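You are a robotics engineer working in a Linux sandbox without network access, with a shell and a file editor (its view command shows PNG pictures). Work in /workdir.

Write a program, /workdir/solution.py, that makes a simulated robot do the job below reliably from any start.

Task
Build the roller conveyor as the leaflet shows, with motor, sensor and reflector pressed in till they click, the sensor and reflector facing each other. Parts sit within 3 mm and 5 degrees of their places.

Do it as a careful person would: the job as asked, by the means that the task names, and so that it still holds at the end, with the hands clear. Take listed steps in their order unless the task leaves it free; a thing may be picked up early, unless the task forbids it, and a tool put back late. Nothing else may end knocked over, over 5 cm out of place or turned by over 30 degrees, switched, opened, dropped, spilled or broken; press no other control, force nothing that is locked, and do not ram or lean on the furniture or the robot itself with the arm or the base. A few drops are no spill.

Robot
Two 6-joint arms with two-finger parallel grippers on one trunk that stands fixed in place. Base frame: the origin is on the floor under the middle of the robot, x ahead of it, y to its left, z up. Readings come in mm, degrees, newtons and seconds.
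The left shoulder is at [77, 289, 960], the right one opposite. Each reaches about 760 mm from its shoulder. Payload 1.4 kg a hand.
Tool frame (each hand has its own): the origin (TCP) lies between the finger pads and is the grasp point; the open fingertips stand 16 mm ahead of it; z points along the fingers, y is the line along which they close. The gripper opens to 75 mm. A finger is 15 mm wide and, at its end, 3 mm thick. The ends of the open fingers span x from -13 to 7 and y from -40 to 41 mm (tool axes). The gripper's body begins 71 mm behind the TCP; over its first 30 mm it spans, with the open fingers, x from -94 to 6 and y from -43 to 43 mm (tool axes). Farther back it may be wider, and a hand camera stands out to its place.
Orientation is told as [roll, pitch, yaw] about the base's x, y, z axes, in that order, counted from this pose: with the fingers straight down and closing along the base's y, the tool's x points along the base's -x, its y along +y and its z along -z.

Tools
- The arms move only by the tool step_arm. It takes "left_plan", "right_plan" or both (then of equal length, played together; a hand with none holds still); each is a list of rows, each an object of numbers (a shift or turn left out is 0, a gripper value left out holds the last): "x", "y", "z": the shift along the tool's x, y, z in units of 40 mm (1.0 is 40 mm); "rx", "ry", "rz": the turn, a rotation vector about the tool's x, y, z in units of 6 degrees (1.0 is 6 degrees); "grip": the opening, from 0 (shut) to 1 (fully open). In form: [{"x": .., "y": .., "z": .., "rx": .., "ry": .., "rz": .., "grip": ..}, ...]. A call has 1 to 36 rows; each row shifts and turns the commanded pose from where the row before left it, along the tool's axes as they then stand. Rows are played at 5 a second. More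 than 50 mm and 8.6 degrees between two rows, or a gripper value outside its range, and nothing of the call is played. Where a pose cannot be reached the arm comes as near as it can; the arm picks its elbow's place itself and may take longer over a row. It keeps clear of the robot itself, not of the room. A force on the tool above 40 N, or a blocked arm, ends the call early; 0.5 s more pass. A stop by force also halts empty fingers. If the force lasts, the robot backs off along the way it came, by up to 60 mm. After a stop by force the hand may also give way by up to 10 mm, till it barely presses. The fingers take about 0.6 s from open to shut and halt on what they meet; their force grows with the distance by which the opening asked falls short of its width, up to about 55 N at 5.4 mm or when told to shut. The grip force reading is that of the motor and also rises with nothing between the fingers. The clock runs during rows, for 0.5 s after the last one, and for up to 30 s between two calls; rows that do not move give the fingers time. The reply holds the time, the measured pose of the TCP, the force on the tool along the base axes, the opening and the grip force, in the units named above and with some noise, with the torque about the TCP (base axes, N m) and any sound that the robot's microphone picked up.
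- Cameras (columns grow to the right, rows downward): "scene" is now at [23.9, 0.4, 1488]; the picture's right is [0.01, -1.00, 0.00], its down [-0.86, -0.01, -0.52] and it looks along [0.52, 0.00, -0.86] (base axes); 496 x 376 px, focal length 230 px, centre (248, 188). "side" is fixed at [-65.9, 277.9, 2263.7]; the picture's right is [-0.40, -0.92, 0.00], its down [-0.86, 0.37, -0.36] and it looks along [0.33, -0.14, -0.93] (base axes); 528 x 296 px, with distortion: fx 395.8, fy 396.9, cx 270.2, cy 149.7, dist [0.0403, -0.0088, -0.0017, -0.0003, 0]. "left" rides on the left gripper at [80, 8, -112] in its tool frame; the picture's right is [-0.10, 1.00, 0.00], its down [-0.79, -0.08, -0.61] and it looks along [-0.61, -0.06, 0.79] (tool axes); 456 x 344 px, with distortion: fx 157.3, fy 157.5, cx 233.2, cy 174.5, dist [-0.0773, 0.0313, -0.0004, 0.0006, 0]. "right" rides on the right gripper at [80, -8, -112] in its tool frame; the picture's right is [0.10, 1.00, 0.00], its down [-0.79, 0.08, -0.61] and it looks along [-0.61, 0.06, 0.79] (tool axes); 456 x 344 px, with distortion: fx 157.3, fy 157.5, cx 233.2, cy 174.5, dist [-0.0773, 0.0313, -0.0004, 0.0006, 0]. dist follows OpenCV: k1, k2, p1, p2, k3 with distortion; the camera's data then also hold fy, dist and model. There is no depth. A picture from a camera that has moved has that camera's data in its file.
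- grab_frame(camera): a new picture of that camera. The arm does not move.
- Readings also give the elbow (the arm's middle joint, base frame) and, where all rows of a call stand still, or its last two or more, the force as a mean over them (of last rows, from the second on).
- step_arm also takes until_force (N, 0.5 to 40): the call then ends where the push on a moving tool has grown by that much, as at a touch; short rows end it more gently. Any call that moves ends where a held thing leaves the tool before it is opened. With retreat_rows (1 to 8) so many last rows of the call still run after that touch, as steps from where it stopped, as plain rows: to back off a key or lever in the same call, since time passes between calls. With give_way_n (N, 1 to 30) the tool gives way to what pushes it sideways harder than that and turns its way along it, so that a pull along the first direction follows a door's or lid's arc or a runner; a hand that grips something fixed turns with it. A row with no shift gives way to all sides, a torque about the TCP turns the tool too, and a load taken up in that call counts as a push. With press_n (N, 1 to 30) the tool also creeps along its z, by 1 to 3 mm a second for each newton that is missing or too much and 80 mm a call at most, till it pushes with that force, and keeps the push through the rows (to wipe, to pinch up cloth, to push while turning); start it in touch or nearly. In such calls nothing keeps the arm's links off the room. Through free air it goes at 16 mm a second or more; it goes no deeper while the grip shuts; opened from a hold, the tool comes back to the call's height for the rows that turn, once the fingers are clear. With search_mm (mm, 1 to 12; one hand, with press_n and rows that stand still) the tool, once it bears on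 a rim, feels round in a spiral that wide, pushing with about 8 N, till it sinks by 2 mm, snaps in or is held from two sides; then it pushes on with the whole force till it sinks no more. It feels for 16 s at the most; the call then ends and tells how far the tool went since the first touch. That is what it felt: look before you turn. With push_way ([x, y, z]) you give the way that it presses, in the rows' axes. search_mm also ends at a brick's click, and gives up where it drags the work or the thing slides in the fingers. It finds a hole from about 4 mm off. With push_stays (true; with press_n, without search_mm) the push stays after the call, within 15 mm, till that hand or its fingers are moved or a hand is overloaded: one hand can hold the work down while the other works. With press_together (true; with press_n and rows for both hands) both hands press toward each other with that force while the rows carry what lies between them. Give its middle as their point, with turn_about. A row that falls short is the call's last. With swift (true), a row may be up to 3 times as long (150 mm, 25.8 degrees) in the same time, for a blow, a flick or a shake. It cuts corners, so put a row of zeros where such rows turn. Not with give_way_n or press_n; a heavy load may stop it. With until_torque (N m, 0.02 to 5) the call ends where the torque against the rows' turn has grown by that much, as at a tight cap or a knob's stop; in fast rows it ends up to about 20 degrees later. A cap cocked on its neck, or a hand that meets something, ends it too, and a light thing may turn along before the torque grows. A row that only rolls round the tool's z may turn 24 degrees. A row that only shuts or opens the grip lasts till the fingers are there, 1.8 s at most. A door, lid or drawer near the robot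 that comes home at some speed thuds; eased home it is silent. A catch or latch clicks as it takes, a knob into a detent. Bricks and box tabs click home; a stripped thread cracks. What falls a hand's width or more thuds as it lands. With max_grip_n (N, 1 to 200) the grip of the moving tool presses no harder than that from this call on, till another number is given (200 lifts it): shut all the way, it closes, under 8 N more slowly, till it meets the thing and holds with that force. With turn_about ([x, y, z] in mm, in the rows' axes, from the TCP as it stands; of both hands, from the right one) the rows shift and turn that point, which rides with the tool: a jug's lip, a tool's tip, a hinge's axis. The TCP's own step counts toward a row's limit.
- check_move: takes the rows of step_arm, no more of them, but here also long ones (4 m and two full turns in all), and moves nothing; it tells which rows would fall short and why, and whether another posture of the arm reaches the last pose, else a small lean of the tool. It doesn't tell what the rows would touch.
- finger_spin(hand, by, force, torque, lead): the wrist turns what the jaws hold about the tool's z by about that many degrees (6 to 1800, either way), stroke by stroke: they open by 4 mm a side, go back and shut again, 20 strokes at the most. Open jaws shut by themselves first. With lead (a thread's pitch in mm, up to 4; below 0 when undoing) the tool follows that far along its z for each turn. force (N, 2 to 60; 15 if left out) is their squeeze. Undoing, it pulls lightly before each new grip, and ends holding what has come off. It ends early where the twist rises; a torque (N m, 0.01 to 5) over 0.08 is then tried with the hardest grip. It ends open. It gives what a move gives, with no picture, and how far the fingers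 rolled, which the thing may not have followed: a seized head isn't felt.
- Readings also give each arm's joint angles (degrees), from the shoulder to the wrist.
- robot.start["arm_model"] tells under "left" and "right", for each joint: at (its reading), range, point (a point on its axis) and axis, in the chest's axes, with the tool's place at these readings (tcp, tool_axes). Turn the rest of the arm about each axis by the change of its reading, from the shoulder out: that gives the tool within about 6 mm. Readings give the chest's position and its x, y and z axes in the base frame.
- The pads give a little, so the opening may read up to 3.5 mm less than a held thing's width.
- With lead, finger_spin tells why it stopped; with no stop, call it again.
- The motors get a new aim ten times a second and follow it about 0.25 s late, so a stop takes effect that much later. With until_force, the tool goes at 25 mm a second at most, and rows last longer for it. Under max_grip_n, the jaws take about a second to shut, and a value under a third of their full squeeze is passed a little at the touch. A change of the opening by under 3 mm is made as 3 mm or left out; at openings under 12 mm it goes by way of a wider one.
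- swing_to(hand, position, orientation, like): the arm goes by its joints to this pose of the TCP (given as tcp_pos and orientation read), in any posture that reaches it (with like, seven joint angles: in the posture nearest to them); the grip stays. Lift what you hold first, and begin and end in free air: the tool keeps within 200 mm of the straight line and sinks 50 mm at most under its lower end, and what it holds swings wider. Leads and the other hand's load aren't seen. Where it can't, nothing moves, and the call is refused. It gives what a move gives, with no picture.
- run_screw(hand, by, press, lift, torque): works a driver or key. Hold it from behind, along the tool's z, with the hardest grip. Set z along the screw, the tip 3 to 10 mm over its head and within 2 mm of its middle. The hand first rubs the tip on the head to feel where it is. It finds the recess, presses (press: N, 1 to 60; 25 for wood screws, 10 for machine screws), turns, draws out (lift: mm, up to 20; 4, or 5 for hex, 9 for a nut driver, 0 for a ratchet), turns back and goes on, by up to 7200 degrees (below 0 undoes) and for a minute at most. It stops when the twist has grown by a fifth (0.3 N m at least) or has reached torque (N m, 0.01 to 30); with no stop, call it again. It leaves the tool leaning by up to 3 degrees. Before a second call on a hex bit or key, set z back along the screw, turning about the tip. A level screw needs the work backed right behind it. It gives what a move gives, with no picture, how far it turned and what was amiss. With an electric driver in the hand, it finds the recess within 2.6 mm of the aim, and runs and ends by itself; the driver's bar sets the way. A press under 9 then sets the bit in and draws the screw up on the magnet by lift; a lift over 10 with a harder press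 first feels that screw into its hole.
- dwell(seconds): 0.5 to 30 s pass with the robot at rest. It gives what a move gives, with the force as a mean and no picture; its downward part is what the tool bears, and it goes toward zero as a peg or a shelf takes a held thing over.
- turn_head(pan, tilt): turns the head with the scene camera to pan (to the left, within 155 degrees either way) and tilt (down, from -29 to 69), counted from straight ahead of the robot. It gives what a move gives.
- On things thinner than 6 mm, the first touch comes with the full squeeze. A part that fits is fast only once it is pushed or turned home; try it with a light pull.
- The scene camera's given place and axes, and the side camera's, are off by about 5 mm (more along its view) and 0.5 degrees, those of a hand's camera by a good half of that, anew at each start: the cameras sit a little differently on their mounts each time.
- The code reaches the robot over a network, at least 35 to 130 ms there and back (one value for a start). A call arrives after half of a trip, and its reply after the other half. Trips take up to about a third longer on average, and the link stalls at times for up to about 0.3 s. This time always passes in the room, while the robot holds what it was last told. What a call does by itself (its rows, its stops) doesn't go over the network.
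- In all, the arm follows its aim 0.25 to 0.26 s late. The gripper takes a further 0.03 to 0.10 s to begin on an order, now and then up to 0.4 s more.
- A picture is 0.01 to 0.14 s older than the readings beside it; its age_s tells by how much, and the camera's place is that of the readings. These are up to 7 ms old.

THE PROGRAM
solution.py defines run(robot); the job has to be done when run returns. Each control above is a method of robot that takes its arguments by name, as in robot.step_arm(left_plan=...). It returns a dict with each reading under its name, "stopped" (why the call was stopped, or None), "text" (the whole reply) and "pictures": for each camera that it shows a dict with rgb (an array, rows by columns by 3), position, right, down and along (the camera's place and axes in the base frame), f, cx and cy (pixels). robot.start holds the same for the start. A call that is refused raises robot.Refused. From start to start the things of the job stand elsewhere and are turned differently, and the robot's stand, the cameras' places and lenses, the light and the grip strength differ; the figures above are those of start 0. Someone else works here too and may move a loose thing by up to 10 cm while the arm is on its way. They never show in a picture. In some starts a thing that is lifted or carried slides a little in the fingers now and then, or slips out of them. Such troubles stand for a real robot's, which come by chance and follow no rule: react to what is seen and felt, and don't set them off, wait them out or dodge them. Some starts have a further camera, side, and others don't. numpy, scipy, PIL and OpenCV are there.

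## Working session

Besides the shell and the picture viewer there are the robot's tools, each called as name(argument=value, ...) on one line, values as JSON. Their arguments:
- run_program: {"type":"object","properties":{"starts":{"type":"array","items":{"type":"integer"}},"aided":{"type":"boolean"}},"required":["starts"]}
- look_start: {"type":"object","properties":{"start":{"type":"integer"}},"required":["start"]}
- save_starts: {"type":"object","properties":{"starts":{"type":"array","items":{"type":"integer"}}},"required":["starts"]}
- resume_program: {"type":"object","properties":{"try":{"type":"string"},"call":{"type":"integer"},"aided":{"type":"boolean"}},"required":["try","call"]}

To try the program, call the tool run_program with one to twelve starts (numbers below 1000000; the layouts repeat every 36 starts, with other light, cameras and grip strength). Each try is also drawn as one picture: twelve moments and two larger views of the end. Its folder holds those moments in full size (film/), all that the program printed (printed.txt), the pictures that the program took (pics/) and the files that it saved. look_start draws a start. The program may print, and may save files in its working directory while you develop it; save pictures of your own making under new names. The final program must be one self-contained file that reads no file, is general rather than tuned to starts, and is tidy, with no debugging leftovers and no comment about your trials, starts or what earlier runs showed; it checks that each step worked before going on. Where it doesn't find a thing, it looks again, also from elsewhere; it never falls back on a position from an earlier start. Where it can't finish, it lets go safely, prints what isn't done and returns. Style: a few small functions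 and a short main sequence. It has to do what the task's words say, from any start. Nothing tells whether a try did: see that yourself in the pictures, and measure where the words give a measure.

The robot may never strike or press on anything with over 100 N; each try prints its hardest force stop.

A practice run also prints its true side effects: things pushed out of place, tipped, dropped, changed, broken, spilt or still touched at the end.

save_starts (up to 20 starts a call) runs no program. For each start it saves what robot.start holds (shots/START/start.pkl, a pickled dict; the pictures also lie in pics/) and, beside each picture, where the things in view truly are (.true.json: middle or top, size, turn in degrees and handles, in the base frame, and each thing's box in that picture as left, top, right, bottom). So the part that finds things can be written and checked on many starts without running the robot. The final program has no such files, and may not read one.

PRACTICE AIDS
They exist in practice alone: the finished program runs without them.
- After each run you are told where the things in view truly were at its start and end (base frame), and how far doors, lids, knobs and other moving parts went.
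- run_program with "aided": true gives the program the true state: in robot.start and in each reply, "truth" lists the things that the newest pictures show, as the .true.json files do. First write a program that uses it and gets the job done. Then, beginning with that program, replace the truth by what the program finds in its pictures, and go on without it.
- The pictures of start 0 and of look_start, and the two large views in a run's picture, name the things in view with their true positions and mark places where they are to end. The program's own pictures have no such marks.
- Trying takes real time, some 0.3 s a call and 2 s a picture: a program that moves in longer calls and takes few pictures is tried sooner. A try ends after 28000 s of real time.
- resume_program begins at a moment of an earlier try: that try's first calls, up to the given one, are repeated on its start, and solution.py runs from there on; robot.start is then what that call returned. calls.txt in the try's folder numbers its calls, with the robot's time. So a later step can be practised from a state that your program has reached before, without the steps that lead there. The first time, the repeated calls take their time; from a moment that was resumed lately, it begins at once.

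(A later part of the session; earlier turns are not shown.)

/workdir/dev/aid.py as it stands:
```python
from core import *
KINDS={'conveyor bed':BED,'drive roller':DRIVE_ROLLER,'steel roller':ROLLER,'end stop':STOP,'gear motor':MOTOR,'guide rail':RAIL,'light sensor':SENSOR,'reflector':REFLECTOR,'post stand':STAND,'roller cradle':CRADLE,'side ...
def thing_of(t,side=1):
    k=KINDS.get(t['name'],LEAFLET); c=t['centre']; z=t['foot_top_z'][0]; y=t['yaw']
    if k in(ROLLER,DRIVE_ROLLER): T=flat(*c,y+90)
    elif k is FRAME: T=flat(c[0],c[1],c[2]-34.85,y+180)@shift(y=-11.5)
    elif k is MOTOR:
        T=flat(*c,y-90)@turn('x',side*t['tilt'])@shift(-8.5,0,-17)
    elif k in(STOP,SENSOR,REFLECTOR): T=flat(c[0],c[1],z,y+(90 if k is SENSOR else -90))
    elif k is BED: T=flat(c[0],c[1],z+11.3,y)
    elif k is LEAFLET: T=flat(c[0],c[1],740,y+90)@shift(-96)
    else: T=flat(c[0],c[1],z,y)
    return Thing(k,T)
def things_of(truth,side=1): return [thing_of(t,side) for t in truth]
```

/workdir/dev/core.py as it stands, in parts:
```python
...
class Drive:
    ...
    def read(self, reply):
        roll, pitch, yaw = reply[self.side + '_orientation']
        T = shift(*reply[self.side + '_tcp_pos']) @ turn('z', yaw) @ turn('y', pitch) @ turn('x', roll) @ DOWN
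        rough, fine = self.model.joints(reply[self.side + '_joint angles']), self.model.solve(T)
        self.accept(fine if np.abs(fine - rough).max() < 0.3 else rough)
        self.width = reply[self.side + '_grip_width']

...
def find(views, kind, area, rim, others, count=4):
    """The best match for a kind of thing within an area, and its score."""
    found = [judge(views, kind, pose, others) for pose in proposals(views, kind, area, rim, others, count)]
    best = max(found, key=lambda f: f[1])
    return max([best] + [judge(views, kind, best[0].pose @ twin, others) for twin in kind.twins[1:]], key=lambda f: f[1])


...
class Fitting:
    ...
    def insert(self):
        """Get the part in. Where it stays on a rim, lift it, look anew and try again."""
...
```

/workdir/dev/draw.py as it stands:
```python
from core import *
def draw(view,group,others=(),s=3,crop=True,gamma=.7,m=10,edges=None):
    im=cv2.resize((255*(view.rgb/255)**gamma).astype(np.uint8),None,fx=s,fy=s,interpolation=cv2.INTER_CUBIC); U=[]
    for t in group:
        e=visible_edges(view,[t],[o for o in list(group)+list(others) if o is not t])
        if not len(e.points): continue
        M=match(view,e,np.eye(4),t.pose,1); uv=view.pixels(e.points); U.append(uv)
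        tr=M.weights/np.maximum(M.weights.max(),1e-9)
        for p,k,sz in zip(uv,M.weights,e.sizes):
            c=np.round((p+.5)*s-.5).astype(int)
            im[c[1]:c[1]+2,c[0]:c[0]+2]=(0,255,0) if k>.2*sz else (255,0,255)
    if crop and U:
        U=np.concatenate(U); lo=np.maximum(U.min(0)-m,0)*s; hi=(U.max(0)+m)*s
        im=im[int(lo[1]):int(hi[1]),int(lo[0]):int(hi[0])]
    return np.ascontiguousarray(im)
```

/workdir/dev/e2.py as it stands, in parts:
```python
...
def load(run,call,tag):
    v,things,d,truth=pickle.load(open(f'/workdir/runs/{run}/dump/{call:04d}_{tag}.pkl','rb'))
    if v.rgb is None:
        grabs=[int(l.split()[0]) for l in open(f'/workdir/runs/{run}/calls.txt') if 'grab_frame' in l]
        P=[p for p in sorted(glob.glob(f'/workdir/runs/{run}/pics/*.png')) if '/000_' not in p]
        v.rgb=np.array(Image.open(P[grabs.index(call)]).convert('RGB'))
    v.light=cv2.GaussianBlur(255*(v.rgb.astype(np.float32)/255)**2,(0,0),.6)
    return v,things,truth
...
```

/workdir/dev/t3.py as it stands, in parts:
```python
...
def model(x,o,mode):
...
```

```bash
cd /workdir/runs; python - <<'EOF'
import sys; sys.path.insert(0,'/workdir/dev')
from harness import *
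c=pickle.load(open('028_start1/step7.pkl','rb'))[0]; print(c.arms[0].model.low,c.arms[0].model.high)
EOF
sed -n '/STEP 6/,$p' 028_start1/notes.txt | grep -v "nudge\|view \|twins" | cut -c1-150 | head -48
```

```text
[-173.  -88.  -88. -178.  -88. -118.] [148. 118.  85.  -2.  88. 118.]
469 929s STEP 6 steel roller
473 950s refresh steel roller 1.00 0.83 1.18 off [-5.3 1.4 0.4]
473 950s take steel roller 0.60 right 6 42.00
475 956s refresh steel roller 1.00 0.67 1.01 off [-4.6 1.2 0.5]
477 958s close 30 0.39 78.63 [2.8 0.0 -1.5 -0.0 0.0 1.3]
477 958s close 30 0.46 148.47 [0.2 0.2 0.4 0.0 0.0 -0.4]
479 960s close 0 0.56 86.10 [0.1 0.4 0.4 -0.2 -0.0 1.0]
479 960s close 0 0.51 234.91 [0.0 0.2 0.4 0.0 0.0 0.4]
480 962s gripped 20.90 22 [-0.1 0.1 0.4 0.0 0.0 0.6]
482 964s load 0.51 0 [-0.1 -0.0 1.4 0.0 -2.8 0.0] 20.90
484 977s watch inf 217.27 92.35
485 977s bed [-0.8 -16.0 48.4 0.3 0.1 0.5] true [41.2 1.7 96.7] err [0.6 -1.1 -0.7]
485 977s load 0.60 0 [-0.0 0.1 -0.0 -0.0 -0.4 0.1] 20.90
485 977s both [-0.8 -15.8 48.5 0.3 -0.3 0.4] true [41.2 1.7 96.7] err [0.7 -1.2 -0.7]
487 982s bed [-0.7 -9.5 28.6 0.2 -0.6 0.0] true [41.2 1.7 75.7] err [-0.2 -1.2 -0.6]
489 983s bed [0.9 -9.3 26.6 0.1 -1.1 -0.4] true [40.4 -0.4 73.7] err [0.1 -0.7 -0.5]
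491 984s bed [3.2 -11.3 30.3 -0.3 -2.2 -0.8] true [39.7 -2.5 78.7] err [0.1 -1.0 -1.3]
493 986s bed [-2.6 -8.1 26.2 0.0 -1.0 -0.4] true [41.0 2.7 73.7] err [0.5 -0.3 -1.3]
495 987s bed [-0.4 -8.6 25.8 -0.1 -1.6 -0.5] true [41.3 0.8 72.7] err [-0.4 -0.5 -0.5]
497 989s bed [2.8 -10.8 29.0 -0.4 -2.7 -1.0] true [39.7 -2.5 76.7] err [0.2 -0.5 -0.8]
497 989s aimed [0.3 -0.5 1.4 -1.8 0.4 -0.0] [0.1 0.3 1.0] 6
498 991s dipped 24.30 [-2.9 -6.1 19.4 -0.0 -1.1 -0.3]
499 991s bed [-4.1 -5.8 20.4 0.0 -1.0 -0.4] true [41.7 4.9 66.7] err [-0.1 -0.9 -0.6]
501 998s bed [-6.0 -6.8 15.1 -0.7 -0.8 1.1] true [39.5 6.6 62.7] err [-0.5 -0.7 -1.2]
501 998s rubbed 24.30 [-6.0 -6.8 15.1 -0.7 -0.8 1.1]
503 1000s bed [-6.0 -6.8 15.2 -0.7 -0.8 1.0] true [39.5 6.6 62.7] err [-0.5 -0.7 -1.1]
505 1002s bed [-5.9 -6.8 15.2 -0.8 -0.9 0.8] true [39.5 6.6 62.7] err [-0.5 -0.8 -1.0]
507 1004s bed [-5.6 -7.0 15.8 -0.8 -0.9 0.1] true [39.6 5.6 63.7] err [-0.7 -0.2 -1.5]
509 1006s bed [-4.1 -6.7 16.9 -0.9 -1.3 -1.4] true [39.7 4.6 64.7] err [-0.1 -0.7 -1.5]
511 1008s bed [-3.7 -6.2 17.0 -0.5 -1.4 -1.1] true [39.9 3.6 64.7] err [0.3 -0.0 -1.6]
513 1010s bed [-3.4 -5.8 17.1 -0.1 -1.6 -0.6] true [40.9 3.7 64.7] err [-0.3 -0.5 -1.6]
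515 1011s bed [-2.2 -4.8 17.7 0.5 -1.9 -0.4] true [42.0 2.9 64.7] err [-0.3 -0.9 -1.4]
517 1013s bed [-0.2 -0.9 18.1 1.6 -2.4 -1.4] true [45.4 0.3 63.7] err [0.1 -0.3 -1.3]
517 1013s aimed [4.9 1.7 2.7 -2.2 -1.2 0.5] [0.1 0.3 1.0] 7
518 1015s dipped 15 [2.0 -0.4 15.4 1.4 -2.7 -2.2]
519 1015s bed [0.1 -1.1 14.8 1.4 -2.5 -2.3] true [44.4 0.2 60.7] err [-0.2 -0.5 -1.4]
521 1023s bed [-1.0 1.3 9.2 1.8 -2.7 -3.2] true [45.3 1.3 54.7] err [-0.8 -0.6 -1.5]
521 1023s rubbed 15 [-1.0 1.3 9.2 1.8 -2.7 -3.2]
524 1027s bed [-0.8 2.3 7.3 1.8 -2.9 -3.4] true [45.3 1.3 53.7] err [-0.5 -0.7 -2.6]
525 1027s bed [-0.8 2.3 7.3 1.8 -2.9 -3.4] true [45.3 1.3 53.7] err [-0.5 -0.7 -2.6]
525 1027s load 0.62 0 [0.1 0.3 2.9 -0.0 4.0 0.0] 20.90
525 1027s both [-0.9 2.5 4.4 2.0 1.1 -3.4] true [45.3 1.3 53.7] err [-1.0 -0.5 -5.4]
525 1027s seated 2.88 3.69
529 1032s check True 0.44 62.63 [0.6 1.7 0.4 0.0 -0.2 1.2] true [45.3 1.3 53.7] err [-4.9 -1.4 -8.7]
529 1032s STEP 7 steel roller
533 1051s refresh steel roller 1.00 0.38 3.22 off [153.3 92.0 -45.2]
533 1051s TROUBLE something has been moved
536 1058s follow 0.98 0.44 off [1.3 2.5 0.5]
```

```bash
cd /workdir/runs; sed -n '/STEP 0/,/STEP 1/p' 028_start4/notes.txt | grep "take\|corner\|dipped\|slid\|upright\|sunk\|press\|both\|watch" | cut -c1-130 | head -42; sed -n '/STEP 3/,$p' 028_start4/notes.txt | grep "take\|detour\|load\|gripped"| head -8
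```

```text
67 175s take motor 11.25 left 91 75.00
81 214s watch inf 214.68 63.50
82 214s both [-2.5 -0.0 44.3 3.8 0.2 0.4] true [-76.9 6.3 62.8] err [-2.0 -0.2 -1.5]
82 214s corner [-2.3 2.8 2.9 -0.8] 0
91 223s dipped 4.60 [-4.6 -4.5 2.8 -3.4 3.8 0.4]
92 225s slid 1 [-2.2 0.3 2.4 -3.0 4.1 0.3]
93 226s upright [-0.9 0.7 4.5 0.3 -0.3 -0.5]
97 236s sunk 3.28 5.40
98 238s press 12 [-9.3 5.7 2.0 1.8 1.3 -1.0]
99 240s press 18 [-9.6 5.5 -0.2 2.1 1.6 -1.8]
100 247s press rub 18 [-10.6 5.4 -0.8 3.0 2.2 -3.0]
101 249s press 24 [-11.9 5.0 -3.4 3.0 2.7 -3.3]
103 253s watch 20.64 407.38 77.98
106 261s both [-13.0 4.8 44.7 0.6 2.7 -3.8] true [-83.0 -3.2 62.8] err [-0.9 -0.4 -1.4]
106 261s corner [-2.1 2.8 inf inf] 1
113 268s dipped 4.60 [4.1 -3.0 2.6 -4.4 -4.8 0.0]
114 270s slid 1 [0.9 -0.6 2.7 -4.6 -5.0 -0.1]
115 272s upright [-0.2 -0.9 0.1 -1.0 0.0 0.1]
117 274s sunk 0.92 1.75
119 284s press 12 [-0.4 -0.2 -1.1 -1.2 -0.3 -0.2]
120 285s press 18 [-0.1 -0.8 -3.2 -1.4 -0.4 -0.1]
121 293s press rub 18 [-0.0 -1.0 -3.4 -1.4 -0.5 -0.2]
122 295s press 24 [-1.8 -1.2 -6.4 -1.6 -0.1 -0.1]
123 297s press 30 [-2.2 -1.4 -9.3 -1.8 -0.2 -0.1]
125 300s watch inf 214.68 63.40
126 300s both [-0.9 2.7 44.5 5.1 -1.2 -0.4] true [-79.0 8.1 63.8] err [-2.1 -0.9 -2.1]
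126 300s corner [-2.2 2.8 2.8 -1.4] 2
133 308s dipped 4.60 [2.7 4.8 2.8 4.5 -3.1 -0.4]
134 309s slid 1 [0.9 -0.5 2.5 3.8 -3.3 -0.2]
135 311s upright [0.3 -1.5 -1.0 -0.4 0.0 0.2]
137 313s sunk 0.43 1.03
138 315s press 12 [0.9 -1.8 -2.2 -0.3 -1.0 0.5]
139 317s press 18 [0.5 -2.3 -4.2 -0.5 -0.9 0.5]
140 325s press rub 18 [0.8 -2.1 -4.5 -0.4 -0.9 0.5]
141 326s press 24 [0.1 -2.5 -6.7 -0.6 -0.7 0.5]
142 328s press 30 [-1.3 -2.5 -9.8 -0.7 -0.5 0.6]
144 332s watch 15.92 407.37 79.14
147 340s both [-0.2 -2.0 50.5 -0.1 -1.8 0.1] true [-78.1 9.2 64.8] err [0.1 -1.5 3.0]
147 340s corner [-2.1 2.9 3.0 0.6] 2
162 352s dipped 4.60 [6.2 5.7 6.2 5.2 -3.8 -0.0]
163 353s slid 1 [1.0 2.6 6.4 5.2 -3.8 0.0]
164 355s slid 2 [0.4 1.6 6.1 5.0 -4.2 0.1]
404 845s take drive roller 7.62 right 6 42.00
412 865s gripped 20.90 22 [-1.2 0.3 2.4 -0.2 0.3 0.3]
414 867s load 0.80 0 [-0.4 -0.1 -0.5 -0.0 -0.6 -0.0] 20.90
414 867s detour inf 999.00
420 885s detour inf 999.00
423 894s detour inf 999.00
426 904s detour inf 999.00
429 913s detour inf 999.00
```

```bash
cd /workdir/runs; sed -n '/STEP 0/,/STEP 1/p' 028_start7/notes.txt | grep "take\|corner\|dipped\|slid\|upright\|sunk\|press\|both" | cut -c1-130 | head -36
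```

```text
67 188s take motor 11.73 right 91 75.00
93 267s take motor 0.40 left 21 48.00
107 294s both [-1.0 1.1 51.6 -0.1 3.0 -0.1] true [-80.4 9.2 67.8] err [-0.8 -0.8 0.4]
107 294s corner [2.5 1.5 -2.2 -1.2] 2
116 302s dipped 4.60 [3.5 1.8 4.4 4.1 -4.3 1.0]
117 304s slid 1 [1.3 -0.2 4.2 4.7 -4.6 1.1]
118 306s upright [-0.4 -0.6 4.6 -0.3 0.0 0.1]
122 316s sunk 4.36 5.30
124 325s press 12 [1.3 1.0 4.6 -0.0 -0.8 -0.4]
125 327s press 18 [1.0 1.1 2.8 0.1 -0.7 -0.4]
126 334s press rub 18 [0.5 0.8 1.6 0.1 -0.6 -0.4]
127 336s press 24 [0.1 1.3 1.2 0.2 -0.5 -0.5]
132 348s both [0.4 0.3 49.0 -0.0 -2.5 -0.4] true [-79.4 10.2 65.8] err [-0.9 -2.1 0.7]
132 348s corner [2.5 1.5 -2.2 -1.2] 3
137 354s dipped 4.60 [-4.3 3.1 5.6 4.6 4.0 1.3]
138 355s slid 1 [-3.0 1.9 5.6 5.0 4.0 1.2]
139 356s slid 2 [-2.4 -0.5 3.7 5.0 4.2 0.6]
140 358s upright [-2.9 -1.1 3.7 0.2 0.4 0.1]
142 360s sunk 2.01 2.28
144 370s press 12 [-4.3 0.7 1.9 0.1 0.5 -0.0]
145 371s press 18 [-4.6 1.1 1.5 0.2 0.6 -0.1]
146 379s press rub 18 [-5.2 1.2 1.4 0.2 0.8 0.1]
147 381s press 24 [-4.6 4.0 0.1 0.6 0.8 0.1]
148 383s press 30 [-3.8 6.1 -3.3 1.1 0.6 0.1]
153 394s both [-2.7 1.1 48.6 0.4 0.6 0.2] true [-80.3 8.2 64.8] err [-0.7 -2.2 0.8]
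153 394s corner [2.5 1.6 -2.2 -1.2] 1
160 402s dipped 4.60 [4.4 -5.8 7.9 -5.1 -4.3 0.5]
161 403s slid 1 [-0.6 -2.0 7.8 -5.0 -4.1 0.6]
162 405s upright [-2.3 -0.3 7.5 0.0 0.3 0.2]
166 414s sunk 7.34 7.78
171 421s both [-2.6 -0.2 48.6 -0.3 2.2 0.2] true [-79.4 10.2 63.8] err [-0.5 -3.7 1.5]
171 421s corner [2.9 2.0 -1.7 -0.8] 0
174 426s dipped 4.60 [-5.1 -6.2 8.5 -4.8 4.7 -0.0]
175 427s slid 1 [-4.3 -3.9 8.6 -5.2 4.9 -0.2]
176 429s slid 2 [-3.7 -0.9 8.9 -5.5 5.4 -0.7]
177 430s slid 3 [-2.9 3.0 9.2 -5.7 5.7 -0.8]
```

```bash
cd /workdir/runs; cat > ../dev/mo1.py <<'EOF'
import sys,glob,re
for d in sorted(sum((glob.glob(f'/workdir/runs/{a}*') for a in sys.argv[2:]),[])):
    L=open(d+'/notes.txt').read().split(' STEP ')
    for blk in L[1:]:
        if blk.split()[1]!=sys.argv[1]: continue
        take=''; out=[]
        for att in re.split(r' corner ',blk)[1:]:
            pre=blk[:blk.index(att)]; take=re.findall(r'take \S+ \S+ (\w)\w+ (\d+)',pre)[-1]; both=re.findall(r'both .* err (\[.*\])',pre)[-1]
            w=re.findall(r'watch (\S+)',pre)[-1]
            m=re.search(r'(bed .*\n(?:.*\n){0,1}?).* sunk (\S+) (\S+)',att)
            tr=re.findall(r'true (\[.*?\])',att[:att.find(' sunk')]) if ' sunk' in att else None
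            print(d[-11:].strip('s/'),''.join(take),'w',w[:4],'c',att.split('\n')[0].split()[-1],'err',both,'sunk',re.findall(r'sunk (\S+ \S+)',att),tr[-1] if tr else '', 'CLICK' if 'snap' in att else '',len(re.findall('press \d',att)))
EOF
python ../dev/mo1.py motor 028 026 2>/dev/null | cut -c1-120
```

```text
026_start1 r19 w 6.47 c 2 err [0.4 0.7 1.2] sunk []   0
026_start11 l8 w 3.62 c 1 err [-0.3 0.2 0.9] sunk ['1.63 1.99'] [-80.6 8.1 17.8] CLICK 2
026_start14 l7 w 4.13 c 3 err [-0.4 1.7 0.6] sunk ['1.51 2.14'] [-80.3 7.2 17.8]  3
026_start14 l7 w 6.79 c 0 err [-0.9 0.1 1.2] sunk ['2.21 2.28'] [-80.3 7.2 17.8]  3
026_start14 l7 w 3.64 c 2 err [-0.5 1.9 0.1] sunk ['1.24 1.55'] [-80.3 6.2 17.8]  3
026_start14 l7 w 3.62 c 1 err [-0.5 1.1 1.5] sunk ['1.88 2.17'] [-80.3 6.2 17.8]  4
026_start14 l7 w 7.69 c 3 err [-0.7 1.9 1.1] sunk ['1.05 2.28'] [-80.3 7.2 17.8] CLICK 1
026_start15 r20 w 3.58 c 1 err [-0.8 0.6 0.3] sunk ['5.40 5.84'] [-80.4 10.3 21.8]  3
026_start15 r20 w 6.15 c 0 err [-0.8 2.1 -3.5] sunk ['0.96 1.35'] [-80.4 10.3 21.8]  3
026_start15 r20 w 3.11 c 3 err [0.1 3.1 -2.4] sunk ['2.35 2.91'] [-79.8 7.2 21.8]  3
026_start15 r20 w 3.60 c 0 err [-0.3 1.7 -1.5] sunk ['3.10 3.90'] [-80.6 8.3 22.8]  3
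026_start15 r20 w 6.31 c 0 err [0.4 0.9 -2.7] sunk []   0
026_start15 r20 w 3.59 c 1 err [-0.5 0.0 0.5] sunk ['4.53 5.47'] [-79.9 13.3 21.8]  3
026_start15 r20 w 6.16 c 1 err [-0.1 -0.9 1.6] sunk ['3.74 3.98'] [-79.9 6.2 18.8]  3
026_start15 r20 w 2.95 c 3 err [-0.9 0.6 1.1] sunk ['2.68 2.88'] [-79.6 8.2 17.8] CLICK 2
026_start2 l8 w 3.59 c 3 err [-1.2 -0.4 0.8] sunk ['1.65 2.04'] [-80.3 8.5 17.8] CLICK 2
026_start23 l7 w 3.66 c 3 err [-0.6 0.3 1.6] sunk []   0
026_start23 l7 w 4.67 c 3 err [-0.4 0.2 1.2] sunk ['1.57 1.85'] [-80.0 8.1 17.8] CLICK 2
026_start4 l91 w 17.4 c 0 err [-1.5 -0.2 -0.1] sunk ['2.12 2.51'] [-82.0 7.9 19.8]  3
026_start4 l91 w 20.6 c 1 err [-0.5 0.5 1.0] sunk ['1.81 2.49'] [-81.0 8.0 17.8]  3
026_start4 l91 w 15.9 c 0 err [-0.2 -0.3 1.4] sunk ['2.08 2.86'] [-81.0 8.0 17.8]  3
026_start4 l91 w 17.1 c 1 err [0.4 -0.1 1.9] sunk ['2.13 2.69'] [-81.1 9.0 17.8] CLICK 2
026_start6 l6 w 3.32 c 3 err [-1.1 0.2 1.2] sunk ['1.83 2.33'] [-79.3 7.2 17.8] CLICK 2
026_start7 l21 w 5.47 c 2 err [0.2 -0.9 0.7] sunk ['4.36 5.44'] [-79.4 11.2 20.8]  3
026_start7 l21 w 9.75 c 3 err [0.0 -0.7 1.2] sunk ['2.68 2.81'] [-79.3 8.2 17.8] CLICK 2
026_start8 l21 w 3.52 c 1 err [-0.5 -0.1 1.8] sunk ['3.20 3.80'] [-79.7 8.8 17.8] CLICK 1
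026_start9 r40 w 5.60 c 0 err [-1.5 0.4 1.1] sunk ['4.23 5.89'] [-79.3 3.1 21.8]  1
026_start9 r40 w 7.07 c 1 err [-1.5 0.5 1.4] sunk ['1.00 1.75'] [-79.8 7.2 17.8] CLICK 0
028_start1 r19 w 7.58 c 2 err [0.7 -3.0 -1.7] sunk ['2.98 3.44'] [-80.3 10.9 21.8]  3
028_start1 r19 w 9.97 c 1 err [-0.0 -2.4 0.6] sunk ['4.13 4.97'] [-80.9 7.8 20.8]  3
028_start1 r19 w 6.96 c 0 err [0.2 -0.8 1.5] sunk ['2.19 2.97'] [-80.7 6.8 17.8] CLICK 1
028_start11 l8 w 4.21 c 1 err [-0.2 -0.0 0.9] sunk ['1.24 2.06'] [-80.7 7.1 17.8] CLICK 2
028_start13 l9 w 4.63 c 3 err [-0.5 -0.4 1.1] sunk ['1.94 2.06'] [-79.5 7.8 17.8] CLICK 2
028_start14 l7 w 3.62 c 3 err [-0.3 0.8 0.9] sunk ['1.71 2.19'] [-80.3 7.2 17.8] CLICK 2
028_start16 l5 w 5.00 c 0 err [-0.1 -0.3 0.3] sunk ['5.00 5.65'] [-80.3 7.2 21.8]  3
028_start16 l5 w 7.55 c 1 err [0.2 0.2 1.0] sunk ['1.63 1.97'] [-80.4 9.2 17.8] CLICK 2
028_start17 l6 w 4.73 c 0 err [-0.1 0.8 0.7] sunk ['4.49 6.00'] [-79.7 6.1 21.8]  3
028_start17 l6 w 7.17 c 1 err [-0.2 1.5 1.3] sunk ['1.85 2.36'] [-80.2 8.3 17.8] CLICK 2
028_start27 l91 w 20.1 c 0 err [-1.6 -0.1 -0.4] sunk []   0
028_start27 l91 w 21.2 c 1 err [-1.5 1.9 -0.1] sunk ['4.89 6.66'] [-78.2 11.6 21.8]  3
028_start27 l91 w inf c 2 err [-1.0 1.0 0.1] sunk ['1.22 1.83'] [-81.2 7.6 18.8] CLICK 3
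028_start31 l43 w 4.91 c 0 err [-0.9 0.9 0.7] sunk ['0.95 1.29'] [-80.2 8.1 17.8] CLICK 2
028_start4 l91 w inf c 0 err [-2.0 -0.2 -1.5] sunk ['3.28 5.40'] [-83.4 0.7 22.8]  3
028_start4 l91 w 20.6 c 1 err [-0.9 -0.4 -1.4] sunk ['0.92 1.75'] [-79.0 8.1 19.8]  4
028_start4 l91 w inf c 2 err [-2.1 -0.9 -2.1] sunk ['0.43 1.03'] [-78.0 8.2 18.8]  4
028_start4 l91 w 15.9 c 2 err [0.1 -1.5 3.0] sunk ['3.09 5.16'] [-82.0 7.9 18.8]  4
028_start4 l91 w 21.0 c 1 err [-0.4 -0.2 2.2] sunk ['4.02 4.88'] [-82.1 8.9 18.8]  4
028_start4 l91 w 15.8 c 1 err [-1.4 0.8 1.6] sunk ['3.46 4.02'] [-82.1 8.9 18.8]  4
028_start4 l91 w 18.2 c 0 err [0.6 0.9 2.6] sunk ['5.68 7.49'] [-81.8 5.9 20.8]  3
028_start4 l91 w 23.8 c 1 err [1.2 2.2 2.9] sunk ['3.99 5.07'] [-82.1 8.9 18.8]  4
028_start4 l91 w 16.1 c 2 err [0.7 0.5 2.9] sunk ['2.82 4.19'] [-81.0 8.0 17.8] CLICK 2
028_start7 l21 w 5.98 c 2 err [-0.8 -0.8 0.4] sunk ['4.36 5.30'] [-79.4 11.2 20.8]  3
028_start7 l21 w 10.7 c 3 err [-0.9 -2.1 0.7] sunk ['2.01 2.28'] [-79.3 7.2 18.8]  4
028_start7 l21 w 5.92 c 1 err [-0.7 -2.2 0.8] sunk ['7.34 7.78'] [-77.4 9.3 23.8]  0
028_start7 l21 w 6.56 c 0 err [-0.5 -3.7 1.5] sunk ['3.64 4.87'] [-80.3 7.2 19.8]  4
028_start7 l21 w 11.4 c 2 err [-1.0 -4.1 0.6] sunk ['3.63 3.77'] [-79.4 10.2 19.8]  4
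028_start7 l21 w 6.13 c 3 err [-1.2 -2.2 -0.2] sunk ['2.37 2.44'] [-79.3 7.2 18.8]  4
028_start7 l21 w 7.48 c 2 err [-0.8 -3.2 1.9] sunk ['4.85 5.20'] [-79.4 10.2 20.8]  3
028_start7 l21 w 11.5 c 3 err [-1.1 -2.3 0.5] sunk ['2.49 2.80'] [-79.3 7.2 18.8]  4
028_start7 l21 w 6.41 c 1 err [-1.0 -1.0 1.2] sunk ['7.83 8.47'] [-76.3 8.3 23.8]  0
028_start7 l21 w 6.65 c 0 err [-0.9 -2.1 1.7] sunk ['3.69 4.39'] [-79.3 7.2 18.8]  4
028_start7 l21 w 10.9 c 2 err [-0.8 -2.0 1.3] sunk ['4.16 4.99'] [-79.4 10.2 20.8]  4
028_start7 l21 w 5.99 c 3 err [-1.1 -2.8 1.5] sunk ['2.58 3.55'] [-79.3 7.2 18.8]  4
028_start7 l20 w 5.65 c 2 err [-0.5 -0.1 0.5] sunk ['1.47 1.84'] [-79.3 8.2 17.8] CLICK 2
028_start8 l21 w 4.93 c 1 err [-0.2 -0.5 0.5] sunk ['0.91 1.43'] [-79.7 8.8 17.8] CLICK 2
028_start9 l8 w 4.65 c 3 err [-0.9 0.6 0.7] sunk ['1.51 1.72'] [-79.6 8.2 17.8] CLICK 2
```

```bash
cd /workdir; wc -l src/*.py; cat solution.py
```

```text
   68 src/p1_base.py
  170 src/p2_arm.py
  247 src/p3_shapes.py
  182 src/p4_plan.py
  141 src/p5_vision.py
  290 src/p6_hand.py
  214 src/p7_find.py
  158 src/p8_cell.py
  426 src/p9_work.py
 1896 total
import sys; sys.path.insert(0,'/workdir/dev')
def run(robot):
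    from harness import job
    job(robot,troubles=5)
```

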